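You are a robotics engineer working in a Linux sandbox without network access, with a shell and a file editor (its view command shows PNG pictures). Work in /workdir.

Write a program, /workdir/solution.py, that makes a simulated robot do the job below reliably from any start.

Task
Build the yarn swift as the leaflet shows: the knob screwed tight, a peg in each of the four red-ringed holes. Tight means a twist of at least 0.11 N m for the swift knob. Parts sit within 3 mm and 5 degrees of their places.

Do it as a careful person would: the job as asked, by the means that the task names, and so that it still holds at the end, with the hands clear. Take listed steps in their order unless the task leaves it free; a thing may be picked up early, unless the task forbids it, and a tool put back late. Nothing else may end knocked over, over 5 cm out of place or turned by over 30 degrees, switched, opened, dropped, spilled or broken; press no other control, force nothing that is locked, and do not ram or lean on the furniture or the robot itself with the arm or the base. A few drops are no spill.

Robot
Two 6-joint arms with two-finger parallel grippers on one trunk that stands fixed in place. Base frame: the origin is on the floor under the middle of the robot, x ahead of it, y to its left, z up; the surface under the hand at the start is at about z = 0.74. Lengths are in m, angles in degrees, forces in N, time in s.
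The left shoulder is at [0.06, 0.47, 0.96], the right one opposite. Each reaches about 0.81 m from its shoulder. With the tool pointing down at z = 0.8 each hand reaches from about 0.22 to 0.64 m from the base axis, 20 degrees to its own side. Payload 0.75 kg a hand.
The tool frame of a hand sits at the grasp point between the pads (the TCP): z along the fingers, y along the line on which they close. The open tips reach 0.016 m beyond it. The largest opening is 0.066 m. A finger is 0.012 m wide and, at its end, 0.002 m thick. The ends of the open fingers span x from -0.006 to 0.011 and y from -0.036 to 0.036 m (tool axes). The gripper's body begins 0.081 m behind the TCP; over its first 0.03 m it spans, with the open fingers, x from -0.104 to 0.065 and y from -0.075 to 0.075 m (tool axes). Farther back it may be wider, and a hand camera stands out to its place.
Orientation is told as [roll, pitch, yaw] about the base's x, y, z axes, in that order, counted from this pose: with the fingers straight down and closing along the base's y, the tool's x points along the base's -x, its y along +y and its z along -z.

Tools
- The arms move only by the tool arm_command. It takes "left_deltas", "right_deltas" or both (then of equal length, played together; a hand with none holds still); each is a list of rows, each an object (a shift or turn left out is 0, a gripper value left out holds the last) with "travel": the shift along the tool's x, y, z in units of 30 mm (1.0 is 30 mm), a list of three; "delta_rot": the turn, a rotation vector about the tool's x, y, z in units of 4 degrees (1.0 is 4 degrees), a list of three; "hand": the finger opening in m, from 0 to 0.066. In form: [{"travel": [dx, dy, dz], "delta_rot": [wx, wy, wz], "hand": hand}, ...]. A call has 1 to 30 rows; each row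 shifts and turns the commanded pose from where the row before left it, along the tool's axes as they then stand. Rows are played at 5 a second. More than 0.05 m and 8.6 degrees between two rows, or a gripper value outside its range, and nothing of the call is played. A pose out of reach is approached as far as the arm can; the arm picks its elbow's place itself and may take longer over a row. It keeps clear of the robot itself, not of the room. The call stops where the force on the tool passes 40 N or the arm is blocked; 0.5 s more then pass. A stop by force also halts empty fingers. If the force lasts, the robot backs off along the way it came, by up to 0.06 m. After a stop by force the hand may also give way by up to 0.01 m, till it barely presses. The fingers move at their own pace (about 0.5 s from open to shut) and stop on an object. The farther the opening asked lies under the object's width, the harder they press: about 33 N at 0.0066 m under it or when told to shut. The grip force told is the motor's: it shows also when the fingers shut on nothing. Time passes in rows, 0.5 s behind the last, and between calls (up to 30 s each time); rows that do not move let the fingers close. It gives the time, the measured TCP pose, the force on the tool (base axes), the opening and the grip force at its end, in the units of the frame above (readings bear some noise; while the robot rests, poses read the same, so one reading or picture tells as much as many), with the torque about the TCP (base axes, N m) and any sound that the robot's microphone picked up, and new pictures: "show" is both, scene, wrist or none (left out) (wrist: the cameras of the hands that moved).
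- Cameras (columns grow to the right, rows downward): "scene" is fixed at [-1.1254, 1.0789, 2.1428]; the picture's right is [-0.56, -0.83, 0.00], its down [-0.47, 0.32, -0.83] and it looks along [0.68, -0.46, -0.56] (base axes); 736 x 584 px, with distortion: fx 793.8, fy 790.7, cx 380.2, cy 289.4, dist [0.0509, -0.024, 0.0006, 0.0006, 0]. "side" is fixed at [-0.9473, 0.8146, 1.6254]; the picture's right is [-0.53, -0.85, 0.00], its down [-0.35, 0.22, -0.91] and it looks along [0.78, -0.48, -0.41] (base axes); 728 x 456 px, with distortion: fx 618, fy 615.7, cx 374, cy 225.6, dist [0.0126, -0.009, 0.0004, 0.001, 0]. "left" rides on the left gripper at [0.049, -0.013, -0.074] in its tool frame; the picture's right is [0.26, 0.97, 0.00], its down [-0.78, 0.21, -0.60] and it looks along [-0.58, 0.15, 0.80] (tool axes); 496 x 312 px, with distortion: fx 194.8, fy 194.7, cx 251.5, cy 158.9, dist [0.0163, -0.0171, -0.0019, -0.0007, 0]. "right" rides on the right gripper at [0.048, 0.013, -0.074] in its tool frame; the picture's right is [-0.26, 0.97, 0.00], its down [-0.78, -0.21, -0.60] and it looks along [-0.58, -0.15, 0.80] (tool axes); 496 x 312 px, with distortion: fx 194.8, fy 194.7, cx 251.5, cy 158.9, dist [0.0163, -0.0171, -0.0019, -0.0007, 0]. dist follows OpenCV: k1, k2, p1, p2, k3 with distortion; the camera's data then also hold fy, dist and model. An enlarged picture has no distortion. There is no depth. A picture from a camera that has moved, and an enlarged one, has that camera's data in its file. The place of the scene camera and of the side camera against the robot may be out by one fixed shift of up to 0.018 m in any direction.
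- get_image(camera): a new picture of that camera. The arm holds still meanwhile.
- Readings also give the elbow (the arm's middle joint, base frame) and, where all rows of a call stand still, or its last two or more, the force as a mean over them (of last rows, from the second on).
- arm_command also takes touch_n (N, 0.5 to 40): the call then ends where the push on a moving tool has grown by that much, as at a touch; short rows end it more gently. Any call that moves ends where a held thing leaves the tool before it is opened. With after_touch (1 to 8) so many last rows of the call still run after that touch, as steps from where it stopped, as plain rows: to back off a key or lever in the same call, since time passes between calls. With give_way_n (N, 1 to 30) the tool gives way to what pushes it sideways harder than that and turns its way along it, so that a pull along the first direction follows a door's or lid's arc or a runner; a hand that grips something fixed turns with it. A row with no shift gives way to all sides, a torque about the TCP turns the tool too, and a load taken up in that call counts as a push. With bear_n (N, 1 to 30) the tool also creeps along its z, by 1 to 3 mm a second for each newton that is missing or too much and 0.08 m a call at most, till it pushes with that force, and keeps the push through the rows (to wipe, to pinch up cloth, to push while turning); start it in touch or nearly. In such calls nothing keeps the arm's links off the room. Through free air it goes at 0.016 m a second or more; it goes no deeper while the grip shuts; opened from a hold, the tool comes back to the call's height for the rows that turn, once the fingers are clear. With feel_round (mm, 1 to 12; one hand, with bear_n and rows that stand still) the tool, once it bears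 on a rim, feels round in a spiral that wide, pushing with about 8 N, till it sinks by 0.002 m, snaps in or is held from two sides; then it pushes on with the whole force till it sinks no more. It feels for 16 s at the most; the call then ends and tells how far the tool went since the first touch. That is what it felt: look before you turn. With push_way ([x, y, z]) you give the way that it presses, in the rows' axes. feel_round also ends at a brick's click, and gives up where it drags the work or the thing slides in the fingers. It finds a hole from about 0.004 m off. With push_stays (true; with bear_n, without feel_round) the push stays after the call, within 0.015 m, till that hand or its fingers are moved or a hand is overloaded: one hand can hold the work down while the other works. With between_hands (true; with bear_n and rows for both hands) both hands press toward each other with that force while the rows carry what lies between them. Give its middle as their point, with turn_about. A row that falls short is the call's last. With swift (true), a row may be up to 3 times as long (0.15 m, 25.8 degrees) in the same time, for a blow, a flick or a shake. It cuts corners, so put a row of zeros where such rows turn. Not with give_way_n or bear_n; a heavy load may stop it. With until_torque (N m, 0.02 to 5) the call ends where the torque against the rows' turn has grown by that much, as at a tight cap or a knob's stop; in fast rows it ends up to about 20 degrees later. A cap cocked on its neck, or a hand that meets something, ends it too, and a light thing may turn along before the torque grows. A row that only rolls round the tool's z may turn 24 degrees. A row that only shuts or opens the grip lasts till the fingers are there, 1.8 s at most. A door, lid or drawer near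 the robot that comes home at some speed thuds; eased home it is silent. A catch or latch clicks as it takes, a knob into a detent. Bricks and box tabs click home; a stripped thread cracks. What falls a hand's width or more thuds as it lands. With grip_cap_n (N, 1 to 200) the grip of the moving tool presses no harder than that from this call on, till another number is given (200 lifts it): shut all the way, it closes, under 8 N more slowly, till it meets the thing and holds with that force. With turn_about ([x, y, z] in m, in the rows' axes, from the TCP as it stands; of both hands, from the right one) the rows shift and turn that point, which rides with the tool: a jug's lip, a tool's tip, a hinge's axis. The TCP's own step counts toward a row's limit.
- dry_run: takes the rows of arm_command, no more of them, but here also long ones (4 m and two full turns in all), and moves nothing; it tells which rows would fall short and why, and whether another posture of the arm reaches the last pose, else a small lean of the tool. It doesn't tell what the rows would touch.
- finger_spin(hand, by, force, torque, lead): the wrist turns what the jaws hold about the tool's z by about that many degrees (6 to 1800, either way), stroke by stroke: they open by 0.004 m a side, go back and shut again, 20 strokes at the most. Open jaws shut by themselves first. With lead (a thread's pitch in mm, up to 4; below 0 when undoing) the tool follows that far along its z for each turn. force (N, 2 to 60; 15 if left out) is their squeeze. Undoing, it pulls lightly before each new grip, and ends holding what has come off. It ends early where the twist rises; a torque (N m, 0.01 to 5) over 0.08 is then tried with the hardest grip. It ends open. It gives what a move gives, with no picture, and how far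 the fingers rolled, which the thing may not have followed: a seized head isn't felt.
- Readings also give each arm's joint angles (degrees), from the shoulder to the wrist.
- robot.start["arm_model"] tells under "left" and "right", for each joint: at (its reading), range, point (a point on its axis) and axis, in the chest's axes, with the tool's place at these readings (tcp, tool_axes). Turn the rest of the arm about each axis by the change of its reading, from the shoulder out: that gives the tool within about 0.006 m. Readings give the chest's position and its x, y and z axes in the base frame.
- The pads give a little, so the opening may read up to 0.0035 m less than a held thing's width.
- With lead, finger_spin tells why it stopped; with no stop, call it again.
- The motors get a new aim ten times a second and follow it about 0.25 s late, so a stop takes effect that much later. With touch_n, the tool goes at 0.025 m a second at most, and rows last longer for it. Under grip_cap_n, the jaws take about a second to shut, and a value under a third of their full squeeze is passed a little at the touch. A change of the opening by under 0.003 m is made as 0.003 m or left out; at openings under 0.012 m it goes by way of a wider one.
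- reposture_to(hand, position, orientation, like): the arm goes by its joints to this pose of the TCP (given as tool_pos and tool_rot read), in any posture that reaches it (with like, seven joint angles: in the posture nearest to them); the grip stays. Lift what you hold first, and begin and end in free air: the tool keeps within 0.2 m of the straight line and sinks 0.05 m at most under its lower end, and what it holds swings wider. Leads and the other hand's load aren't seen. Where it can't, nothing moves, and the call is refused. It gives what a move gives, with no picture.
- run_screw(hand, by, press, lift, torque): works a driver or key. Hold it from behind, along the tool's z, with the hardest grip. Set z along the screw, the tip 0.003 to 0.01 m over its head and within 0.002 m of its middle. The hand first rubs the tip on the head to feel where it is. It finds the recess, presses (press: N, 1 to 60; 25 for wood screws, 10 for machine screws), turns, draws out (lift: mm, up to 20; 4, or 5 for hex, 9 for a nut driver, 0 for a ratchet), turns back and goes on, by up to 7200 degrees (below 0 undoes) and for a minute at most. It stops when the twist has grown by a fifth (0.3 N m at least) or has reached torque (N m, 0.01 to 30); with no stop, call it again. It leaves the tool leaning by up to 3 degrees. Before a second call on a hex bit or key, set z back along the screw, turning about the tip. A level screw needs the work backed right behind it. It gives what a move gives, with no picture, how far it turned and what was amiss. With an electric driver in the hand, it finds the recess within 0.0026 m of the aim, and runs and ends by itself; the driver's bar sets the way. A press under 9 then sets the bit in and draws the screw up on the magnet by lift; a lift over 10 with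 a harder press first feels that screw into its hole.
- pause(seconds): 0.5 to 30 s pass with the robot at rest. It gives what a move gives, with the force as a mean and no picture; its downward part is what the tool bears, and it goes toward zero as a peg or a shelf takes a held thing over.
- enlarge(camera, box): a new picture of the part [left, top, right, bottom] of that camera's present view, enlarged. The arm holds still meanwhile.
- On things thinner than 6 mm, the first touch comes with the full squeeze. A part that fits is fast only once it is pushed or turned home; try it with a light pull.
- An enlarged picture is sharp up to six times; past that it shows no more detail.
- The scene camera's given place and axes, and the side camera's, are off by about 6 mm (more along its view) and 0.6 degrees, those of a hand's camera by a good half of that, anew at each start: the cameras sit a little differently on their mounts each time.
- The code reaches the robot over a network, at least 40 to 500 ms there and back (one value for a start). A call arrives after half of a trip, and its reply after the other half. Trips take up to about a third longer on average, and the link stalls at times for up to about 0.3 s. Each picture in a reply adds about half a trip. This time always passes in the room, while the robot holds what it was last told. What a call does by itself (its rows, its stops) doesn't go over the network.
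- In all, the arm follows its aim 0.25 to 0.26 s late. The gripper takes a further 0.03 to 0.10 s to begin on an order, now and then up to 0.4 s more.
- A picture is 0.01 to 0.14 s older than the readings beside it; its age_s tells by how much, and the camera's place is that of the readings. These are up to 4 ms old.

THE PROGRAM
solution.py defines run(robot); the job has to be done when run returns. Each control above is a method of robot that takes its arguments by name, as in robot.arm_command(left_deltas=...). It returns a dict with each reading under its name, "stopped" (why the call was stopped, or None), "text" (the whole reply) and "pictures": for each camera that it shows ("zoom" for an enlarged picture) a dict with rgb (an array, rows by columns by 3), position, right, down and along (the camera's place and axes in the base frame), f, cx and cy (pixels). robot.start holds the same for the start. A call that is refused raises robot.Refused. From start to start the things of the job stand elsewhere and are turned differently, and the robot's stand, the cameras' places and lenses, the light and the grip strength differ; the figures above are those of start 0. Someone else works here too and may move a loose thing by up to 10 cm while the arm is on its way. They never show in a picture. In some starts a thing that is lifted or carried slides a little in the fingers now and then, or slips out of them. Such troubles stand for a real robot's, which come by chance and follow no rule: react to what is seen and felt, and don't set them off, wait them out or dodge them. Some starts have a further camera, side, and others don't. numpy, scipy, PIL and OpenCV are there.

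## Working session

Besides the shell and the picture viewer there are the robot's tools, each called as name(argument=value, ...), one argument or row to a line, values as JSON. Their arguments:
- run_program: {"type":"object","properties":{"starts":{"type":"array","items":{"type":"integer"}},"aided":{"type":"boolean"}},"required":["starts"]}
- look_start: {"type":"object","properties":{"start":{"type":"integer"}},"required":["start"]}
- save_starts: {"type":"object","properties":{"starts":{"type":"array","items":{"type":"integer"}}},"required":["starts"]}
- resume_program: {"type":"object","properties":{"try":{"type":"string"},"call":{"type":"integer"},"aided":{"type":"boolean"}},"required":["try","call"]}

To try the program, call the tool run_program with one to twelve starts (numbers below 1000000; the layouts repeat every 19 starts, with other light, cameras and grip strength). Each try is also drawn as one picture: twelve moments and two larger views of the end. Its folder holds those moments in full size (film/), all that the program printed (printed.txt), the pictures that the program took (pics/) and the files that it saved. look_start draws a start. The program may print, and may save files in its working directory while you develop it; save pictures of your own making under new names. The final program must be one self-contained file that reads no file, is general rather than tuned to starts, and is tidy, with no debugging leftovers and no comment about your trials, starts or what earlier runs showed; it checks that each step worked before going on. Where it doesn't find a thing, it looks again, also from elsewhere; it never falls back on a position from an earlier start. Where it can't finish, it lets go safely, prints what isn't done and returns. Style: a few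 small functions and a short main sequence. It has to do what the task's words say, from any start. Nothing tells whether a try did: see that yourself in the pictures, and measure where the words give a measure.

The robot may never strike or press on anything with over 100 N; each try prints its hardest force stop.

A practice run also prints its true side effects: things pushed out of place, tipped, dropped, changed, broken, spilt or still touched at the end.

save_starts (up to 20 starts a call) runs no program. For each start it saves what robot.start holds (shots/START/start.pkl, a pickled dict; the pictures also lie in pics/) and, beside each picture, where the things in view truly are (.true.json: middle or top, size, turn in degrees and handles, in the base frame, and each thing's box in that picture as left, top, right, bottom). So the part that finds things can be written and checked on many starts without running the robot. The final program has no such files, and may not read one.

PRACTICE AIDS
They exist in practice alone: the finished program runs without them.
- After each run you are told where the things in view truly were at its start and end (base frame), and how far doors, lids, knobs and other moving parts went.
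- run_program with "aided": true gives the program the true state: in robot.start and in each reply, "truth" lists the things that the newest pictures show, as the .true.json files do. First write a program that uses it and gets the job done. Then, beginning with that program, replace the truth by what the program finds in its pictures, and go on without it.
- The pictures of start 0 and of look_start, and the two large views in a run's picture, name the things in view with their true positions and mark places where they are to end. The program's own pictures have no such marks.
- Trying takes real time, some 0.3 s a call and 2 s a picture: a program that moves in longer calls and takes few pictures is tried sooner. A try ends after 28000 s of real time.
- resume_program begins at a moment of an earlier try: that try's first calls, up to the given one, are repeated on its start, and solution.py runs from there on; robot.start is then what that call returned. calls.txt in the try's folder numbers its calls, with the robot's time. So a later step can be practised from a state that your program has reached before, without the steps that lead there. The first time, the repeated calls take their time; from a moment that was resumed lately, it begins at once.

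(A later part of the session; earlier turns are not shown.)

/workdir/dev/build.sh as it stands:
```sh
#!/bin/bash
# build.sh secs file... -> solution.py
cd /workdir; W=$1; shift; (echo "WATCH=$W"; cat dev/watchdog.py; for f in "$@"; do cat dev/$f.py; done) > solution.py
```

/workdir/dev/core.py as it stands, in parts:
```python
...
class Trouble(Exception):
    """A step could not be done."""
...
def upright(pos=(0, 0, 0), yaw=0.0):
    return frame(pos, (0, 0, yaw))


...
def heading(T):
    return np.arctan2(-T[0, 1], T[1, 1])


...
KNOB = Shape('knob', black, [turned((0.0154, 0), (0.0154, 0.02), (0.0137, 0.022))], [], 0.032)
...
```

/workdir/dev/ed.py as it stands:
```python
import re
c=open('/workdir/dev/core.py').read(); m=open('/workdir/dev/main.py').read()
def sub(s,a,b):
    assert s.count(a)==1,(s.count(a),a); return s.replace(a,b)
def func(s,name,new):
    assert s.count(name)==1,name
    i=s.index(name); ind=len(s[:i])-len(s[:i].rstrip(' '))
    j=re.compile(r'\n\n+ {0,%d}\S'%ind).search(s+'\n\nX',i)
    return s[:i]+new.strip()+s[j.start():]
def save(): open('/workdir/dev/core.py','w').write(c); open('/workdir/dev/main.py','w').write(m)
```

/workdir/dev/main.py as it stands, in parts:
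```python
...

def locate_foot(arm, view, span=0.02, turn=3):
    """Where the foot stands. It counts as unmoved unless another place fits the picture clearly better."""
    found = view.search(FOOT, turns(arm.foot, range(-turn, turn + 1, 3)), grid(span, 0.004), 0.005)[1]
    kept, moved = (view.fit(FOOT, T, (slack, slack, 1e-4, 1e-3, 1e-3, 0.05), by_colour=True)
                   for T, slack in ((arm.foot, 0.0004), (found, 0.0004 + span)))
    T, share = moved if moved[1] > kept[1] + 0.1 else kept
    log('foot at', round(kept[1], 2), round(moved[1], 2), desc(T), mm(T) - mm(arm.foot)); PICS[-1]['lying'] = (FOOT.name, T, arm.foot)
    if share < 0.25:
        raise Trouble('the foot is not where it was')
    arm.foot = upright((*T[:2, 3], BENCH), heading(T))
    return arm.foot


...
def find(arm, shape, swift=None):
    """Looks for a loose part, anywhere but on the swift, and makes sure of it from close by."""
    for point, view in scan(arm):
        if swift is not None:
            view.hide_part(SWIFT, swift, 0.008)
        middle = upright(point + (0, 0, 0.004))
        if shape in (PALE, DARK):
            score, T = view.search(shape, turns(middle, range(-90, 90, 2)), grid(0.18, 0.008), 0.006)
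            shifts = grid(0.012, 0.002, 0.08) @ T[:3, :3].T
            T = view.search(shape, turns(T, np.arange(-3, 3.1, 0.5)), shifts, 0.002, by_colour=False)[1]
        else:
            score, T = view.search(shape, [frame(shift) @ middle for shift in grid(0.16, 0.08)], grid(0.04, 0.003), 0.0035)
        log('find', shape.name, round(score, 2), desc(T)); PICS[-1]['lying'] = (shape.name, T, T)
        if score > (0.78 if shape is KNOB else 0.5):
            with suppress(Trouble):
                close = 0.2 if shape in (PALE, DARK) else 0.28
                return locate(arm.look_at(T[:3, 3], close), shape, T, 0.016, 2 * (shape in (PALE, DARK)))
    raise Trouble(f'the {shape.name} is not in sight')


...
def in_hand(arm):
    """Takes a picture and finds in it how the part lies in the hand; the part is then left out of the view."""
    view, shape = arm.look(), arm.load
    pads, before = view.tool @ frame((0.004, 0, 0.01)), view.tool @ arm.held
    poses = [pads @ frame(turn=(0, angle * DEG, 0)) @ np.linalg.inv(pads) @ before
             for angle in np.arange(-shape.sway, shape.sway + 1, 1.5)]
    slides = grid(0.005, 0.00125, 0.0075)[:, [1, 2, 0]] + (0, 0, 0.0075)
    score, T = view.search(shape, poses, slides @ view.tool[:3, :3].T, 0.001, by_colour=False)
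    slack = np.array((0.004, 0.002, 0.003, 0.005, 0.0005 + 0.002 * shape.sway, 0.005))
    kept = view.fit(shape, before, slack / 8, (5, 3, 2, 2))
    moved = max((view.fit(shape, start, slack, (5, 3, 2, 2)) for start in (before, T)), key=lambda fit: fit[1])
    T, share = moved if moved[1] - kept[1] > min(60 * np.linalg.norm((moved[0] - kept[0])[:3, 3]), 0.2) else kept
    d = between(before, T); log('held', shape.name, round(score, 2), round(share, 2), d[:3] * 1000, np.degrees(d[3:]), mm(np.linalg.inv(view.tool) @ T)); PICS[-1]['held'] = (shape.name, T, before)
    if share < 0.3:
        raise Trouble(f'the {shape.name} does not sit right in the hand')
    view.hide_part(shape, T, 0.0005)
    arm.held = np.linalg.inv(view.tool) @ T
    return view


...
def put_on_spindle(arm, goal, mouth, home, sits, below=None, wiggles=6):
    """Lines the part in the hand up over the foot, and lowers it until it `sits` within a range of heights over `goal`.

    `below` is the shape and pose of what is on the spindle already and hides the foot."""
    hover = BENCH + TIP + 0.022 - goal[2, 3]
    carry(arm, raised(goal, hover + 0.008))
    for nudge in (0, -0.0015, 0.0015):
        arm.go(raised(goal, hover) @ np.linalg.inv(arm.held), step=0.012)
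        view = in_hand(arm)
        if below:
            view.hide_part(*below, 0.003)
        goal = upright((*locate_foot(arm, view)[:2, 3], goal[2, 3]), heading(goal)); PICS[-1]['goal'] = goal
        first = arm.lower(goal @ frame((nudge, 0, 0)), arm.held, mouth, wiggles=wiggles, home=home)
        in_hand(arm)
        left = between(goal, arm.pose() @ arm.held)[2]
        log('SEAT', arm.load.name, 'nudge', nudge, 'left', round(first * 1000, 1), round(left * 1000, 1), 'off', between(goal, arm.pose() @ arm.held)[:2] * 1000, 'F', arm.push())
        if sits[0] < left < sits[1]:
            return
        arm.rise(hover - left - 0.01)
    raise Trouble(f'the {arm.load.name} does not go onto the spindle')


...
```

```bash
cd /workdir && for r in 008_start16 017_start2 022_start40; do echo "-- $r"; grep -B4 -A2 "left the\|leaves\|no longer" runs/$r/log.txt | sed -e 's/  */ /g' -e 's/lag \(\[[^]]*\]\) \[[^]]*\]/lag \1/' | cut -c1-260; done
```

```text
-- 008_start16
 r 275.3 at [ 388.1 -412.9 894.8] yaw 0.4 tilt [1. 0.3] lag [-6.9 -0.9 -5.2] F [-4.7, -1.5, 0.2] open 0.04 
 r 278.7 at [ 393.4 -412.4 838.8] yaw -0.1 tilt [0.5 0.3] lag [-1.6 -0.4 -1.2] F [0.8, 0.1, 2.3] open 0.04 
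 r 281.0 at [ 393.3 -412. 838.5] yaw 0.2 tilt [ 0.5 -0. ] lag [-1.7 -0. -1.5] F [1.7, 1.1, 2.0] open 0.0119 
 r 284.1 at [ 388.5 -413.5 879.3] yaw 0.4 tilt [2.1 0.3] lag [ -6.5 -1.5 -10.7] F [-0.3, 1.3, -4.4] open 0.0106 
 r 288.4 at [ 394.3 -413.1 839.6] yaw -0.2 tilt [0.4 0.3] lag [-0.7 -1.1 -0.4] F [2.1, 1.0, 2.5] open 0.0 stopped in row 8 (right hand): the held thing left the tool; the commanded pose is now the measured one 
 r 289.9 at [ 394.5 -413.1 839.5] yaw -0.2 tilt [0.3 0.3] lag [-0.5 -1.1 -0.5] F [1.9, 0.0, 0.4] open 0.0499 
 r 292.6 at [ 392.1 -412.7 981.8] yaw -0.0 tilt [1.6 0.5] lag [-2.9 -0.7 -8.2] F [0.3, -0.7, -3.5] open 0.0499 
-- 017_start2
 l 0 474.6 at [566.9 339.5 766. ] yaw -5.8 tilt [-16.4 1.6] lag [-5.1 2.4 -6.1] F [-5.2, 2.4, 2.2] open 0.0273 
 l 1 476.0 at [567.1 339.6 766.3] yaw -5.9 tilt [-16.5 1.5] lag [-10.3 3. -21.3] F [0.0, 0.5, -4.6] open 0.0273 
 l 6 478.5 at [566.7 340.3 796.6] yaw -6.1 tilt [-16. 1.6] lag [-10.7 3.7 -26. ] F [0.4, -0.2, -6.4] open 0.0273 
held dark arm 0.56 0.91 [-0.02 -0.19 0.32] [-0.03 0.08 0.01] [-17.3 0.2 27.2]
TROUBLE the left arm stopped in row 10 (left hand): the held thing left the tool; the commanded pose is now the measured one 482.5
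 l 0 484.0 at [427.5 341.7 879. ] yaw -1.1 tilt [-14.3 -0. ] lag [-0. -0. -0.1] F [1.0, -0.2, 0.5] open 0.015 
 l 1 485.5 at [431. 340.3 888.5] yaw -1.1 tilt [-15.4 0.4] lag [-3.1 1.1 -7.7] F [1.1, -0.6, -3.3] open 0.015 
-- 022_start40
 l 1 377.2 at [565. 272.9 769.9] yaw -5.9 tilt [-16.4 1.7] lag [-5.2 1. -5.7] F [-1.5, 0.3, 2.8] open 0.0435 
 l 1 378.6 at [565.4 272.9 767.8] yaw -6.0 tilt [-16.4 1.8] lag [-4.8 1. -5.8] F [-1.9, 1.1, 2.1] open 0.0435 
 l 0 380.1 at [565. 273.6 767. ] yaw -5.6 tilt [-16.3 1.5] lag [-5.1 1.7 -6.6] F [-3.8, 1.0, 3.6] open 0.0276 
 l 1 381.7 at [564.7 273.4 768.2] yaw -5.6 tilt [-16.1 1.4] lag [-10.1 3.9 -21.2] F [0.5, 0.2, -4.0] open 0.0276 
TROUBLE the left arm stopped in row 8 (left hand): the held thing left the tool; the commanded pose is now the measured one 384.8
 l 0 386.3 at [566.2 272.8 800.1] yaw -5.6 tilt [-16. 1.5] lag [-0.4 0.4 -0.2] F [0.4, 1.1, -1.4] open 0.015 
 l 1 387.8 at [569.2 272. 809.7] yaw -5.5 tilt [-16.7 1.6] lag [ -5.5 2.8 -13. ] F [0.5, 0.1, -2.9] open 0.015 
--
 l 1 571.2 at [567.4 338. 765. ] yaw -5.9 tilt [-17. 1.8] lag [-10.7 3. -21.2] F [0.0, 0.0, -4.8] open 0.0274 
 l 6 573.7 at [568.4 336.9 797.3] yaw -6.0 tilt [-17. 1.9] lag [ -9.7 1.9 -24. ] F [2.1, -1.1, -5.3] open 0.0272 
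held dark arm 0.5 0.87 [ 0.25 -0.33 -14.18] [-0.04 -0.24 -0.2 ] [-13.2 -0.3 39.8]
 l 9 577.6 at [386.1 339. 820.3] yaw 0.1 tilt [-15.1 -0.8] lag [-3.9 2.1 -9.7] F [5.6, -1.8, -4.0] open 0.0272 
TROUBLE the left arm stopped in row 4 (left hand): the held thing left the tool; the commanded pose is now the measured one 579.9
 l 0 581.3 at [386.6 266.4 848.4] yaw -0.1 tilt [-16.1 -0.6] lag [0.7 0.6 0.2] F [0.7, -0.1, 0.1] open 0.015 
 l 1 582.8 at [390.1 264.5 857. ] yaw -0.0 tilt [-17. 0.1] lag [-3.3 2.9 -8.2] F [-0.2, -0.3, -4.4] open 0.015 
```

```bash
cd /workdir && cat > /tmp/e11.py <<'EOF'
exec(open('/workdir/dev/ed.py').read())
m=sub(m,"    if share < 0.25:\n        raise Trouble('the foot is not","    if share < 0.3:\n        raise Trouble('the foot is not")
save()
EOF
for f in runs/023_start*/log.txt; do awk '/== foot/,/== joint/' $f | grep "^foot at" | awk '{print ($3>$4?$3:$4)}' | sort -n | sed -n 2p; awk '/== knob/,/== peg 1/' $f | grep -A1 "^held" | grep "^foot at" | awk '{print "k" $3}'; done | tr '\n' ' '; python3 /tmp/e11.py; dev/build.sh 14000 core tools main tail; (timeout 560 python3 dev/mock3.py 17 2 7 12 | grep -v slow) & (for y in 20 31 44; do YAW=$y timeout 560 python3 dev/mock3.py 4 | grep -v slow | uniq; done); wait
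```

```text
0.62 k0.6 0.26 k0.71 0.58 0.62 k0.52 0.55 k0.57 0.58 k0.62 0.54 k0.53 0.54 k0.71 0.4 k0.35 0.55 k0.65 0.29 k0.66 0.49 k0.44 4 ok 652 calls 16.4 s
4 ok 659 calls 16.8 s
4 ok 683 calls 16.5 s
17 ok 702 calls 17.6 s
2 ok 681 calls 16.9 s
7 ok 700 calls 17.2 s
12 ok 679 calls 16.5 s
```

```bash
cd /workdir && cat > /tmp/e12.py <<'EOF'
exec(open('/workdir/dev/ed.py').read())
m=sub(m,"def locate_foot(arm, view, span=0.02, turn=3):","def locate_foot(arm, view, span=0.02, turn=3, covered=False):")
m=sub(m,"moved if moved[1] > kept[1] + 0.1 else kept","moved if moved[1] > max(kept[1] + 0.1, 0.3) else kept")
m=sub(m,"    if share < 0.3:\n        raise Trouble('the foot is not","    if share < 0.3 and not covered:\n        raise Trouble('the foot is not")
m=sub(m,"    with suppress(Trouble):\n        locate_foot(arm, view, 0, 45)\n","    locate_foot(arm, view, 0, 45, covered=True)\n")
m=sub(m,"        goal = upright((*locate_foot(arm, view)[:2, 3], goal[2, 3]), heading(goal));","        foot = locate_foot(arm, view, covered=arm.load is KNOB)\n        goal = upright((*foot[:2, 3], goal[2, 3]), heading(goal));")
save()
EOF
python3 /tmp/e12.py; dev/build.sh 14000 core tools main tail; timeout 560 python3 dev/mock3.py 17 2 | grep -v slow; cp dev/main.py dev/main_v7.py; cp dev/core.py dev/core_v7.py
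```

```text
17 ok 702 calls 17.2 s
2 ok 681 calls 16.7 s
```

run_program(
  starts=[59,61,62,64,65,66,67,70,71,73,74,75],
)

```text
start 59: the program ran to its end; ended at 1524 s after 815 calls; force stops 0; side effects: none; picture: runs/025_start59/film.png
truly, at the start (base frame, m): swift foot middle [0.507, 0.006, 0.775], turned -70.0 degrees; bearing collar middle [0.513, -0.29, 0.75], turned 127.0 degrees; pale swift arm middle [0.589, 0.271, 0.754], turned -5.0 degrees; dark swift arm middle [0.594, 0.336, 0.754], turned -5.0 degrees; yarn peg middle [0.437, -0.478, 0.803], turned -82.0 degrees; yarn peg middle [0.497, -0.47, 0.803], turned -82.0 degrees; yarn peg middle [0.556, -0.461, 0.803], turned -82.0 degrees; yarn peg middle [0.615, -0.452, 0.803], turned -82.0 degrees; swift knob middle [0.446, -0.288, 0.751], turned -78.0 degrees; peg tray middle [0.521, -0.431, 0.752], turned -82.0 degrees
truly, at the end (base frame, m): swift foot middle [0.422, -0.035, 0.775], turned -46.0 degrees; bearing collar middle [0.423, -0.035, 0.772], turned -50.0 degrees; pale swift arm middle [0.422, -0.034, 0.79], turned 44.0 degrees; dark swift arm middle [0.422, -0.034, 0.79], turned -45.0 degrees; yarn peg middle [0.529, -0.141, 0.837], turned -11.0 degrees; yarn peg middle [0.529, 0.071, 0.837], turned 78.0 degrees; yarn peg middle [0.316, 0.071, 0.837], turned 168.0 degrees; yarn peg middle [0.315, -0.139, 0.837], turned -141.0 degrees; swift knob middle [0.422, -0.035, 0.811], turned -38.0 degrees; pink napkin middle [0.455, 0.681, 0.76], its own corners [[0.452, 0.669, 0.74], [0.441, 0.628, 0.741], [0.515, 0.624, 0.741], [0.478, 0.756, 0.741]], 20% lying open; peg tray middle [0.525, -0.432, 0.752], turned -81.0 degrees; yellow napkin middle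 [0.644, 0.638, 0.754], its own corners [[0.705, 0.729, 0.752], [0.656, 0.674, 0.741], [0.574, 0.529, 0.742], [0.618, 0.703, 0.741]], 29% lying open

start 61: the program ran to its end; ended at 1683 s after 904 calls; force stops 0; side effects: none; picture: runs/025_start61/film.png
truly, at the start (base frame, m): swift foot middle [0.53, 0.079, 0.775], turned 148.0 degrees; bearing collar middle [0.58, -0.159, 0.75], turned 157.0 degrees; pale swift arm middle [0.595, 0.382, 0.754], turned -1.0 degrees; dark swift arm middle [0.596, 0.448, 0.754], turned -1.0 degrees; yarn peg middle [0.425, -0.327, 0.803], turned -91.0 degrees; yarn peg middle [0.485, -0.329, 0.803], turned -91.0 degrees; yarn peg middle [0.545, -0.33, 0.803], turned -91.0 degrees; yarn peg middle [0.605, -0.331, 0.803], turned -91.0 degrees; swift knob middle [0.559, -0.239, 0.757], turned 164.0 degrees; peg tray middle [0.516, -0.294, 0.752], turned -91.0 degrees
truly, at the end (base frame, m): swift foot middle [0.424, -0.027, 0.775], turned 139.0 degrees; bearing collar middle [0.424, -0.027, 0.772], turned -18.0 degrees; pale swift arm middle [0.424, -0.027, 0.79], turned 49.0 degrees; dark swift arm middle [0.424, -0.027, 0.79], turned -40.0 degrees; yarn peg middle [0.538, -0.124, 0.837], turned -7.0 degrees; yarn peg middle [0.522, 0.087, 0.837], turned 83.0 degrees; yarn peg middle [0.309, 0.07, 0.837], turned 173.0 degrees; yarn peg middle [0.326, -0.14, 0.837], turned -131.0 degrees; swift knob middle [0.424, -0.027, 0.811], turned 124.0 degrees; pink napkin middle [0.455, 0.781, 0.76], its own corners [[0.452, 0.769, 0.74], [0.441, 0.728, 0.741], [0.515, 0.724, 0.741], [0.478, 0.856, 0.741]], 20% lying open; long tray middle [0.596, 0.414, 0.745], turned -90.0 degrees; peg tray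 middle [0.513, -0.293, 0.752], turned -92.0 degrees

start 62: the program ran to its end; ended at 1459 s after 856 calls; force stops 0; side effects: none; picture: runs/025_start62/film.png
truly, at the start (base frame, m): swift foot middle [0.555, 0.07, 0.775], turned 28.0 degrees; bearing collar middle [0.571, -0.178, 0.75], turned 149.0 degrees; pale swift arm middle [0.598, 0.345, 0.754], turned 0.0 degrees; dark swift arm middle [0.598, 0.411, 0.754], turned 0.0 degrees; yarn peg middle [0.421, -0.393, 0.803], turned -82.0 degrees; yarn peg middle [0.48, -0.385, 0.803], turned -82.0 degrees; yarn peg middle [0.54, -0.377, 0.803], turned -82.0 degrees; yarn peg middle [0.599, -0.369, 0.803], turned -82.0 degrees; swift knob middle [0.479, -0.176, 0.751], turned 71.0 degrees; peg tray middle [0.505, -0.346, 0.752], turned -82.0 degrees
truly, at the end (base frame, m): swift foot middle [0.424, -0.031, 0.775], turned 22.0 degrees; bearing collar middle [0.424, -0.031, 0.772], turned -88.0 degrees; pale swift arm middle [0.424, -0.031, 0.79], turned 20.0 degrees; dark swift arm middle [0.424, -0.031, 0.79], turned -69.0 degrees; yarn peg middle [0.478, -0.171, 0.837], turned -35.0 degrees; yarn peg middle [0.564, 0.021, 0.837], turned 54.0 degrees; yarn peg middle [0.369, 0.109, 0.837], turned 145.0 degrees; yarn peg middle [0.283, -0.083, 0.837], turned -148.0 degrees; swift knob middle [0.424, -0.031, 0.811], turned 56.0 degrees; pink napkin middle [0.455, 0.781, 0.76], its own corners [[0.452, 0.769, 0.74], [0.441, 0.727, 0.741], [0.515, 0.724, 0.741], [0.478, 0.856, 0.741]], 20% lying open; peg tray middle [0.508, -0.346, 0.752], turned -82.0 degrees; long tray middle [0.598, 0.378, 0.745], turned -90.0 degrees

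start 64: the program ran to its end; ended at 1536 s after 807 calls; force stops 0; side effects: none; picture: runs/025_start64/film.png
truly, at the start (base frame, m): swift foot middle [0.349, 0.111, 0.775], turned -53.0 degrees; bearing collar middle [0.394, -0.277, 0.756], turned -44.0 degrees; pale swift arm middle [0.429, 0.39, 0.754], turned 3.0 degrees; dark swift arm middle [0.425, 0.456, 0.754], turned 3.0 degrees; yarn peg middle [0.289, -0.381, 0.803], turned -84.0 degrees; yarn peg middle [0.349, -0.374, 0.803], turned -84.0 degrees; yarn peg middle [0.409, -0.368, 0.803], turned -84.0 degrees; yarn peg middle [0.468, -0.361, 0.803], turned -84.0 degrees; swift knob middle [0.321, -0.16, 0.751], turned 101.0 degrees; peg tray middle [0.375, -0.336, 0.752], turned -84.0 degrees
truly, at the end (base frame, m): swift foot middle [0.416, -0.029, 0.775], turned -50.0 degrees; bearing collar middle [0.417, -0.029, 0.772], turned 26.0 degrees; pale swift arm middle [0.416, -0.029, 0.79], turned 41.0 degrees; dark swift arm middle [0.416, -0.029, 0.79], turned -49.0 degrees; yarn peg middle [0.514, -0.143, 0.837], turned -14.0 degrees; yarn peg middle [0.529, 0.07, 0.837], turned 76.0 degrees; yarn peg middle [0.318, 0.085, 0.837], turned 163.0 degrees; yarn peg middle [0.303, -0.127, 0.837], turned -145.0 degrees; swift knob middle [0.416, -0.029, 0.811], turned 102.0 degrees; long tray middle [0.428, 0.42, 0.745], turned -87.0 degrees; peg tray middle [0.384, -0.336, 0.752], turned -82.0 degrees; yellow napkin middle [0.495, 0.738, 0.754], its own corners [[0.555, 0.829, 0.752], [0.506, 0.774, 0.741], [0.424, 0.628, 0.742], [0.468, 0.803, 0.741]], 29% lying open

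start 65: the program ran to its end; ended at 1400 s after 838 calls; force stops 0; side effects: none; picture: runs/025_start65/film.png
truly, at the start (base frame, m): swift foot middle [0.383, 0.044, 0.775], turned -79.0 degrees; bearing collar middle [0.431, -0.414, 0.756], turned -145.0 degrees; pale swift arm middle [0.495, 0.274, 0.754], turned 0.0 degrees; dark swift arm middle [0.495, 0.34, 0.754], turned 0.0 degrees; yarn peg middle [0.339, -0.484, 0.803], turned -84.0 degrees; yarn peg middle [0.399, -0.478, 0.803], turned -84.0 degrees; yarn peg middle [0.458, -0.472, 0.803], turned -84.0 degrees; yarn peg middle [0.518, -0.466, 0.803], turned -84.0 degrees; swift knob middle [0.475, -0.304, 0.751], turned -76.0 degrees; peg tray middle [0.425, -0.44, 0.752], turned -84.0 degrees; long tray middle [0.495, 0.307, 0.745], turned -90.0 degrees
truly, at the end (base frame, m): swift foot middle [0.415, -0.034, 0.775], turned -41.0 degrees; bearing collar middle [0.415, -0.034, 0.772], turned 110.0 degrees; pale swift arm middle [0.415, -0.033, 0.79], turned 49.0 degrees; dark swift arm middle [0.415, -0.033, 0.79], turned -40.0 degrees; yarn peg middle [0.529, -0.13, 0.837], turned -5.0 degrees; yarn peg middle [0.513, 0.08, 0.837], turned 86.0 degrees; yarn peg middle [0.3, 0.063, 0.837], turned 173.0 degrees; yarn peg middle [0.316, -0.146, 0.837], turned -121.0 degrees; swift knob middle [0.415, -0.034, 0.811], turned -58.0 degrees; pink napkin middle [0.355, 0.681, 0.76], its own corners [[0.352, 0.669, 0.74], [0.341, 0.628, 0.741], [0.415, 0.624, 0.741], [0.378, 0.756, 0.741]], 20% lying open; peg tray middle [0.439, -0.44, 0.752], turned -83.0 degrees; yellow napkin middle [0.545, 0.638, 0.754], its own corners [[0.605, 0.729, 0.752], [0.556, 0.674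, 0.741], [0.474, 0.528, 0.742], [0.518, 0.703, 0.741]], 29% lying open; long tray middle [0.495, 0.307, 0.745], turned -90.0 degrees

start 66: the program ran to its end; ended at 1547 s after 826 calls; force stops 0; side effects: none; picture: runs/025_start66/film.png
truly, at the start (base frame, m): swift foot middle [0.532, -0.033, 0.775], turned -83.0 degrees; bearing collar middle [0.476, -0.287, 0.75], turned 37.0 degrees; pale swift arm middle [0.582, 0.282, 0.754], turned 10.0 degrees; dark swift arm middle [0.57, 0.348, 0.754], turned 10.0 degrees; yarn peg middle [0.414, -0.436, 0.803], turned -88.0 degrees; yarn peg middle [0.474, -0.434, 0.803], turned -88.0 degrees; yarn peg middle [0.534, -0.432, 0.803], turned -88.0 degrees; yarn peg middle [0.594, -0.43, 0.803], turned -88.0 degrees; swift knob middle [0.572, -0.262, 0.751], turned 175.0 degrees; peg tray middle [0.503, -0.398, 0.752], turned -88.0 degrees
truly, at the end (base frame, m): swift foot middle [0.421, -0.025, 0.775], turned -151.0 degrees; bearing collar middle [0.422, -0.025, 0.772], turned 121.0 degrees; pale swift arm middle [0.421, -0.025, 0.79], turned 30.0 degrees; dark swift arm middle [0.421, -0.025, 0.79], turned -59.0 degrees; yarn peg middle [0.499, -0.154, 0.837], turned -22.0 degrees; yarn peg middle [0.552, 0.049, 0.837], turned 66.0 degrees; yarn peg middle [0.345, 0.104, 0.837], turned 158.0 degrees; yarn peg middle [0.291, -0.099, 0.837], turned -150.0 degrees; swift knob middle [0.421, -0.025, 0.811], turned 178.0 degrees; pink napkin middle [0.455, 0.681, 0.76], its own corners [[0.452, 0.669, 0.74], [0.441, 0.628, 0.741], [0.515, 0.624, 0.741], [0.478, 0.756, 0.741]], 20% lying open; peg tray middle [0.508, -0.398, 0.752], turned -88.0 degrees; yellow napkin middle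 [0.644, 0.638, 0.754], its own corners [[0.705, 0.729, 0.752], [0.656, 0.674, 0.741], [0.574, 0.529, 0.742], [0.618, 0.703, 0.741]], 29% lying open

start 67: the program ran to its end; ended at 1364 s after 824 calls; force stops 0; side effects: none; picture: runs/025_start67/film.png
truly, at the start (base frame, m): swift foot middle [0.383, 0.112, 0.775], turned 100.0 degrees; bearing collar middle [0.331, -0.275, 0.756], turned 14.0 degrees; pale swift arm middle [0.434, 0.374, 0.754], turned -8.0 degrees; dark swift arm middle [0.443, 0.439, 0.754], turned -8.0 degrees; yarn peg middle [0.274, -0.366, 0.803], turned -96.0 degrees; yarn peg middle [0.334, -0.371, 0.803], turned -96.0 degrees; yarn peg middle [0.394, -0.377, 0.803], turned -96.0 degrees; yarn peg middle [0.454, -0.383, 0.803], turned -96.0 degrees; swift knob middle [0.341, -0.184, 0.751], turned 42.0 degrees; peg tray middle [0.367, -0.34, 0.752], turned -96.0 degrees; long tray middle [0.438, 0.406, 0.745], turned -98.0 degrees
truly, at the end (base frame, m): swift foot middle [0.422, -0.031, 0.775], turned -90.0 degrees; bearing collar middle [0.423, -0.031, 0.772], turned 14.0 degrees; pale swift arm middle [0.422, -0.031, 0.79], turned -91.0 degrees; dark swift arm middle [0.422, -0.031, 0.79], turned 178.0 degrees; yarn peg middle [0.418, -0.181, 0.837], turned -58.0 degrees; yarn peg middle [0.572, -0.037, 0.837], turned 35.0 degrees; yarn peg middle [0.425, 0.119, 0.837], turned 122.0 degrees; yarn peg middle [0.272, -0.025, 0.837], turned 180.0 degrees; swift knob middle [0.422, -0.031, 0.811], turned -48.0 degrees; long tray middle [0.439, 0.408, 0.745], turned -98.0 degrees; peg tray middle [0.375, -0.337, 0.752], turned -96.0 degrees; pink napkin middle [0.305, 0.781, 0.76], its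 own corners [[0.302, 0.769, 0.74], [0.291, 0.728, 0.741], [0.365, 0.724, 0.741], [0.328, 0.856, 0.741]], 20% lying open; yellow napkin middle [0.495, 0.738, 0.754], its own corners [[0.555, 0.829, 0.752], [0.506, 0.774, 0.741], [0.424, 0.628, 0.742], [0.468, 0.803, 0.741]], 29% lying open

start 70: the program ran to its end; ended at 1495 s after 862 calls; force stops 0; side effects: none; picture: runs/025_start70/film.png
truly, at the start (base frame, m): swift foot middle [0.387, 0.078, 0.775], turned 104.0 degrees; bearing collar middle [0.29, -0.231, 0.75], turned 61.0 degrees; pale swift arm middle [0.445, 0.336, 0.754], turned 4.0 degrees; dark swift arm middle [0.441, 0.402, 0.754], turned 4.0 degrees; yarn peg middle [0.287, -0.44, 0.803], turned -84.0 degrees; yarn peg middle [0.347, -0.433, 0.803], turned -84.0 degrees; yarn peg middle [0.406, -0.427, 0.803], turned -84.0 degrees; yarn peg middle [0.466, -0.421, 0.803], turned -84.0 degrees; swift knob middle [0.39, -0.223, 0.751], turned 71.0 degrees; peg tray middle [0.373, -0.395, 0.752], turned -84.0 degrees; long tray middle [0.443, 0.369, 0.745], turned -86.0 degrees; leaflet middle [0.763, -0.062, 0.873], turned -108.0 degrees
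truly, at the end (base frame, m): swift foot middle [0.413, -0.026, 0.775], turned -153.0 degrees; bearing collar middle [0.414, -0.026, 0.772], turned -24.0 degrees; pale swift arm middle [0.413, -0.026, 0.79], turned 117.0 degrees; dark swift arm middle [0.413, -0.026, 0.79], turned 27.0 degrees; yarn peg middle [0.482, -0.159, 0.837], turned -29.0 degrees; yarn peg middle [0.547, 0.043, 0.837], turned 61.0 degrees; yarn peg middle [0.344, 0.108, 0.837], turned 151.0 degrees; yarn peg middle [0.28, -0.094, 0.837], turned -153.0 degrees; swift knob middle [0.413, -0.026, 0.811], turned 153.0 degrees; peg tray middle [0.38, -0.395, 0.752], turned -83.0 degrees; pink napkin middle [0.305, 0.731, 0.76], its own corners [[0.302, 0.719, 0.74], [0.291, 0.678, 0.741], [0.365, 0.674, 0.741], [0.328, 0.806, 0.741]], 20% lying open; long tray middle [0.443, 0.369, 0.745], turned -86.0 degrees; yellow napkin middle [0.494, 0.688, 0.754], its own corners [[0.555, 0.779, 0.752], [0.506, 0.724, 0.741], [0.424, 0.579, 0.742], [0.468, 0.753, 0.741]], 29% lying open

start 71: the program ran to its end; ended at 1435 s after 873 calls; force stops 0; side effects: none; picture: runs/025_start71/film.png
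truly, at the start (base frame, m): swift foot middle [0.501, 0.08, 0.775], turned 167.0 degrees; bearing collar middle [0.451, -0.319, 0.756], turned 63.0 degrees; pale swift arm middle [0.57, 0.406, 0.754], turned -12.0 degrees; dark swift arm middle [0.583, 0.47, 0.754], turned -12.0 degrees; yarn peg middle [0.436, -0.396, 0.803], turned -86.0 degrees; yarn peg middle [0.496, -0.392, 0.803], turned -86.0 degrees; yarn peg middle [0.556, -0.388, 0.803], turned -86.0 degrees; yarn peg middle [0.615, -0.384, 0.803], turned -86.0 degrees; swift knob middle [0.515, -0.333, 0.757], turned -149.0 degrees; peg tray middle [0.523, -0.355, 0.752], turned -86.0 degrees
truly, at the end (base frame, m): swift foot middle [0.417, -0.031, 0.775], turned 45.0 degrees; bearing collar middle [0.418, -0.03, 0.772], turned -115.0 degrees; pale swift arm middle [0.417, -0.03, 0.79], turned -45.0 degrees; dark swift arm middle [0.417, -0.03, 0.79], turned -135.0 degrees; yarn peg middle [0.523, -0.136, 0.837], turned -10.0 degrees; yarn peg middle [0.523, 0.076, 0.837], turned 78.0 degrees; yarn peg middle [0.311, 0.076, 0.837], turned 171.0 degrees; yarn peg middle [0.311, -0.136, 0.837], turned -133.0 degrees; swift knob middle [0.417, -0.031, 0.811], turned -141.0 degrees; peg tray middle [0.525, -0.356, 0.752], turned -86.0 degrees; long tray middle [0.577, 0.438, 0.745], turned -102.0 degrees

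start 73: the program ran to its end; ended at 1580 s after 887 calls; force stops 0; side effects: none; picture: runs/025_start73/film.png
truly, at the start (base frame, m): swift foot middle [0.49, 0.005, 0.775], turned 92.0 degrees; bearing collar middle [0.481, -0.321, 0.756], turned 113.0 degrees; pale swift arm middle [0.55, 0.309, 0.754], turned 5.0 degrees; dark swift arm middle [0.544, 0.374, 0.754], turned 5.0 degrees; yarn peg middle [0.395, -0.412, 0.803], turned -93.0 degrees; yarn peg middle [0.455, -0.415, 0.803], turned -93.0 degrees; yarn peg middle [0.515, -0.418, 0.803], turned -93.0 degrees; yarn peg middle [0.575, -0.42, 0.803], turned -93.0 degrees; swift knob middle [0.368, -0.222, 0.751], turned -80.0 degrees; peg tray middle [0.486, -0.381, 0.752], turned -93.0 degrees; long tray middle [0.547, 0.342, 0.745], turned -85.0 degrees
truly, at the end (base frame, m): swift foot middle [0.414, -0.031, 0.775], turned -107.0 degrees; bearing collar middle [0.415, -0.031, 0.772], turned -84.0 degrees; pale swift arm middle [0.414, -0.031, 0.79], turned -19.0 degrees; dark swift arm middle [0.414, -0.031, 0.79], turned -109.0 degrees; yarn peg middle [0.556, -0.08, 0.837], turned 15.0 degrees; yarn peg middle [0.463, 0.111, 0.837], turned 107.0 degrees; yarn peg middle [0.272, 0.018, 0.837], turned -164.0 degrees; yarn peg middle [0.365, -0.173, 0.837], turned -106.0 degrees; swift knob middle [0.414, -0.031, 0.811], turned 127.0 degrees; pink napkin middle [0.405, 0.731, 0.76], its own corners [[0.402, 0.719, 0.74], [0.391, 0.677, 0.741], [0.465, 0.674, 0.741], [0.428, 0.806, 0.741]], 20% lying open; peg tray middle [0.489, -0.381, 0.752], turned -92.0 degrees; yellow napkin middle [0.595, 0.688, 0.754], its own corners [[0.655, 0.779, 0.752], [0.606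, 0.724, 0.741], [0.524, 0.578, 0.742], [0.568, 0.753, 0.741]], 29% lying open; long tray middle [0.547, 0.341, 0.745], turned -85.0 degrees

start 74: the program ran to its end; ended at 1432 s after 842 calls; force stops 0; side effects: none; picture: runs/025_start74/film.png
truly, at the start (base frame, m): swift foot middle [0.467, -0.003, 0.775], turned 86.0 degrees; bearing collar middle [0.446, -0.324, 0.756], turned 29.0 degrees; pale swift arm middle [0.497, 0.376, 0.754], turned 10.0 degrees; dark swift arm middle [0.486, 0.441, 0.754], turned 10.0 degrees; yarn peg middle [0.33, -0.389, 0.803], turned -81.0 degrees; yarn peg middle [0.389, -0.379, 0.803], turned -81.0 degrees; yarn peg middle [0.449, -0.369, 0.803], turned -81.0 degrees; yarn peg middle [0.508, -0.359, 0.803], turned -81.0 degrees; swift knob middle [0.303, -0.317, 0.757], turned 26.0 degrees; peg tray middle [0.413, -0.339, 0.752], turned -81.0 degrees
truly, at the end (base frame, m): swift foot middle [0.417, -0.033, 0.775], turned 21.0 degrees; bearing collar middle [0.417, -0.033, 0.772], turned -62.0 degrees; pale swift arm middle [0.417, -0.032, 0.79], turned 18.0 degrees; dark swift arm middle [0.417, -0.032, 0.79], turned -71.0 degrees; yarn peg middle [0.466, -0.174, 0.837], turned -38.0 degrees; yarn peg middle [0.56, 0.014, 0.837], turned 51.0 degrees; yarn peg middle [0.368, 0.11, 0.837], turned 149.0 degrees; yarn peg middle [0.274, -0.079, 0.837], turned -157.0 degrees; swift knob middle [0.417, -0.033, 0.811], turned 31.0 degrees; pink napkin middle [0.355, 0.781, 0.76], its own corners [[0.352, 0.769, 0.74], [0.341, 0.728, 0.741], [0.415, 0.724, 0.741], [0.378, 0.856, 0.741]], 20% lying open; peg tray middle [0.421, -0.335, 0.752], turned -81.0 degrees; long tray middle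 [0.492, 0.408, 0.745], turned -80.0 degrees; yellow napkin middle [0.544, 0.738, 0.754], its own corners [[0.605, 0.829, 0.752], [0.556, 0.774, 0.741], [0.474, 0.629, 0.742], [0.518, 0.803, 0.741]], 29% lying open

start 75: the program ran to its end; ended at 1459 s after 813 calls; force stops 0; side effects: none; picture: runs/025_start75/film.png
truly, at the start (base frame, m): swift foot middle [0.41, 0.1, 0.775], turned 33.0 degrees; bearing collar middle [0.408, -0.169, 0.75], turned -8.0 degrees; pale swift arm middle [0.431, 0.375, 0.754], turned 2.0 degrees; dark swift arm middle [0.429, 0.441, 0.754], turned 2.0 degrees; yarn peg middle [0.276, -0.372, 0.803], turned -83.0 degrees; yarn peg middle [0.335, -0.364, 0.803], turned -83.0 degrees; yarn peg middle [0.395, -0.356, 0.803], turned -83.0 degrees; yarn peg middle [0.454, -0.348, 0.803], turned -83.0 degrees; swift knob middle [0.338, -0.283, 0.757], turned 125.0 degrees; peg tray middle [0.36, -0.325, 0.752], turned -83.0 degrees; leaflet middle [0.748, -0.005, 0.873], turned -85.0 degrees; long tray middle [0.43, 0.408, 0.745], turned -88.0 degrees
truly, at the end (base frame, m): swift foot middle [0.422, -0.03, 0.775], turned -12.0 degrees; bearing collar middle [0.422, -0.03, 0.772], turned 136.0 degrees; pale swift arm middle [0.422, -0.03, 0.79], turned 74.0 degrees; dark swift arm middle [0.421, -0.03, 0.79], turned -16.0 degrees; yarn peg middle [0.566, -0.071, 0.837], turned 18.0 degrees; yarn peg middle [0.463, 0.114, 0.837], turned 107.0 degrees; yarn peg middle [0.277, 0.011, 0.837], turned -162.0 degrees; yarn peg middle [0.38, -0.174, 0.837], turned -104.0 degrees; swift knob middle [0.422, -0.03, 0.811], turned 152.0 degrees; long tray middle [0.43, 0.408, 0.745], turned -88.0 degrees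; peg tray middle [0.369, -0.323, 0.752], turned -82.0 degrees; yellow napkin middle [0.495, 0.738, 0.754], its own corners [[0.555, 0.829, 0.752], [0.506, 0.774, 0.741], [0.424, 0.628, 0.742], [0.468, 0.803, 0.741]], 29% lying open
```

```bash
cd /workdir; grep "^tray" runs/025_start65/log.txt | cut -c1-60; awk '/== peg 1/,/== peg 3/' runs/025_start65/log.txt | awk '/^racked/,/^held/' | sed -e 's/  */ /g' | cut -c1-160 | grep -B5 "^held"; awk '/== peg 4/,0' runs/025_start75/log.txt | grep -vE "^   " | cut -c1-90; tail -7 runs/025_start75/log.txt | sed -e 's/  */ /g' | cut -c1-100
```

```text
tray 0.43 0.99 [ 434.1 -439.8  740. ] yaw 5.6 tilt [0. 0.]
tray 0.19 0.21 [ 639.  -101.7  740. ] yaw -16.5 tilt [0. 0.]
tray 0.66 0.88 [ 433.6 -440.7  739.8] yaw 5.8 tilt [0. 0.]
tray 0.43 1.0 [ 433.7 -439.8  740. ] yaw 5.7 tilt [-0.  0.]
tray 0.19 0.2 [ 638.2 -101.2  740. ] yaw -16.8 tilt [0. 0.]
tray 0.67 0.88 [ 433.3 -440.7  739.8] yaw 5.8 tilt [0. 0.]
tray 0.43 0.98 [ 433.8 -440.1  740. ] yaw 5.6 tilt [-0.  0.]
tray 0.19 0.21 [ 638.  -101.1  740. ] yaw -16.7 tilt [0. 0.]
tray 0.68 0.88 [ 433.4 -440.9  739.8] yaw 5.8 tilt [0. 0.]
tray 0.43 0.99 [ 439.2 -440.3  740. ] yaw 6.3 tilt [-0.  0.]
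tray 0.19 0.2 [ 638.9 -100.8  740. ] yaw -17.0 tilt [0. 0.]
tray 0.71 0.91 [ 438.7 -440.7  739.8] yaw 6.5 tilt [0. 0.]
tray 0.43 0.98 [ 442.5 -439.9  739.9] yaw 6.7 tilt [0. 0.]
tray 0.19 0.18 [ 638.6 -100.4  740. ] yaw -17.1 tilt [0. 0.]
tray 0.7 0.91 [ 442.5 -440.6  739.7] yaw 6.8 tilt [0. 0.]
tray 0.43 0.99 [ 445.2 -439.9  740. ] yaw 7.0 tilt [0. 0.]
tray 0.19 0.21 [ 638.3 -102.1  740. ] yaw -16.2 tilt [0. 0.]
tray 0.72 0.91 [ 444.9 -440.5  739.8] yaw 7.1 tilt [0. 0.]
 r 1 875.1 at [ 346.2 -483.6 810.9] yaw 57.2 tilt [ -8.2 -12.3] lag [ 1.3 -0.7 0.5] [ 0.1 -0.3 0.6 0.7 -0.7 -0.3] F [0.2, -0.4, 1.7] open 0.032 
 r 1 876.3 at [ 346.1 -483.9 808.3] yaw 57.2 tilt [ -8.2 -12.2] lag [ 1.3 -1. -0.1] [ 0.1 -0.4 0.6 0.6 -0.6 -0.2] F [0.8, -0.6, 3.1] open 0.032 
 r 0 877.5 at [ 346. -484. 808.1] yaw 57.2 tilt [ -8.3 -12.3] lag [ 1.2 -1.1 -0.3] [ 0.2 -0.4 0.5 0.4 -0.5 0.2] F [1.6, -1.0, 4.0] open 0.0144 
 r 1 878.8 at [ 349.8 -484.9 812.4] yaw 57.6 tilt [ -8.8 -12.4] lag [-6.5 1. -8.2] [ 0.2 -1.4 -0.3 0. -0.4 0.4] F [-1.1, 1.3, -4.7] open 0.0144 
 r 11 882.0 at [ 352.1 -486.2 847.8] yaw 57.6 tilt [ -9.3 -12.1] lag [-4.2 -0.3 -7.7] [ 0.2 -1.3 -0.2 0. 0. 0.5] F [0.9, 0.1, -4.3] open 0.0144 
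held peg 0.53 0.68 [-0.2 0.58 -0.1 ] [-0.37 0. 0.01] [15.2 0.6 56.4]
--
 r 1 1030.7 at [ 411.8 -477.1 810.8] yaw 58.2 tilt [ -7.9 -12.9] lag [ 0.1 -0.3 -0.4] [ 0.1 -0.2 0.3 0. -0.4 -0. ] F [0.5, -0.5, 2.1] open 0.0314 
 r 1 1031.9 at [ 412.3 -477.2 808.4] yaw 58.2 tilt [ -7.9 -12.9] lag [ 0.6 -0.5 -0.8] [ 0.1 -0.4 0.4 0. -0.4 -0. ] F [0.3, -0.6, 2.9] open 0.0314 
 r 0 1033.1 at [ 412.5 -477.4 808.2] yaw 58.3 tilt [ -8. -12.8] lag [ 0.8 -0.7 -1. ] [ 0.1 -0.3 0.3 0. -0.2 0.1] F [1.1, -1.0, 5.6] open 0.0144 
 r 1 1034.4 at [ 414.4 -477.6 811.1] yaw 58.3 tilt [ -8.3 -12.8] lag [ -8.2 1.1 -12.1] [ 0. -1.6 -0.5 0. -0.1 -0. ] F [-0.7, -0.1, -5.7] open 0.0144 
 r 8 1037.0 at [ 417.4 -478.8 846.7] yaw 58.4 tilt [ -8.8 -12.7] lag [ -5.1 -0.1 -11.4] [ 0.1 -1.5 -0.5 -0.1 0.3 0.4] F [0.5, 0.5, -4.0] open 0.0144 
held peg 0.54 0.71 [-0.41 0.45 -0.11] [-0.22 0. 0.01] [16.4 0.4 56.2]
== peg 4 498.2 1308.8 1761
lying swift 0.61 0.51 [420.9 -29.7 781.8] yaw -107.3 tilt [0. 0.]
foot at 0.61 0.61 [420.5 -29.2 740. ] yaw -13.3 tilt [0. 0.] [-0.4  0.5  0. ]
by -86.0
lying swift 0.57 0.5 [419.7 -28.5 781.8] yaw 164.3 tilt [-0.  0.]
foot at 0.63 0.63 [420.2 -28.7 740. ] yaw -103.3 tilt [-0. -0.] [ 0.5 -0.2  0. ]
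by 2.4
tray 0.72 0.94 [ 365.4 -321.1  740.3] yaw 7.2 tilt [ 0. -0.]
grip [ 459.1 -344.6  810.3] yaw 97.4 tilt [  1.9 -14.7] 6.0
racked 0.56 0.44 [1.49 1.42]
held peg 0.53 0.52 [-0.59  0.2  -0.05] [-0.01  0.    0.  ] [17.2  0.2 57.3]
held peg 0.52 0.62 [-1.23 -0.47  1.51] [-0.51  0.    0.  ] [18.  -0.3 55.5]
ring 0.78 [ 379.1 -173.9  797.8] yaw 74.3 tilt [0. 0.]
held peg 0.53 0.41 [ 0.42 -0.16 -0.11] [ 0.02 -0.    0.  ] [17.6 -0.4 55.7]
ring 0.23 [ 375.3 -173.5  793.6] yaw 74.0 tilt [0.2 0.1]
SEAT peg 0 left 0.0 off [0.69 1.24] F 0.2 [ 379.7 -173.1  797.8] yaw 74.3 tilt [0. 0.]
ring 0.59 [ 375.7 -173.1  797.8] yaw 74.3 tilt [0. 0.]
END 1975
SEAT peg 0 left 0.0 off [0.69 1.24] F 0.2 [ 379.7 -173.1 797.8] yaw 74.3 tilt [0. 0.]
 r 0 1450.1 at [ 376.9 -172.7 838.2] yaw 74.4 tilt [ -3.3 -14.5] lag [-3.9 -3.3 -8.1] [-0. -0.7 -0.5
 r 1 1451.4 at [ 378.3 -172.5 840.3] yaw 74.4 tilt [ -3.6 -14.5] lag [ -5.1 -5.2 -16.5] [ 0. -1.7 -0
 r 9 1454.3 at [ 378.2 -170.9 889.7] yaw 74.7 tilt [ -3.5 -14.7] lag [ -5.3 -3.6 -17. ] [-0.1 -1.6 -
ring 0.59 [ 375.7 -173.1 797.8] yaw 74.3 tilt [0. 0.]
 r 4 1456.4 at [ 380.9 -169.9 972.8] yaw 74.4 tilt [ -3.6 -14.6] lag [ -2.5 -2.7 -17.2] [-0. -1.4 -1
END 1975
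```

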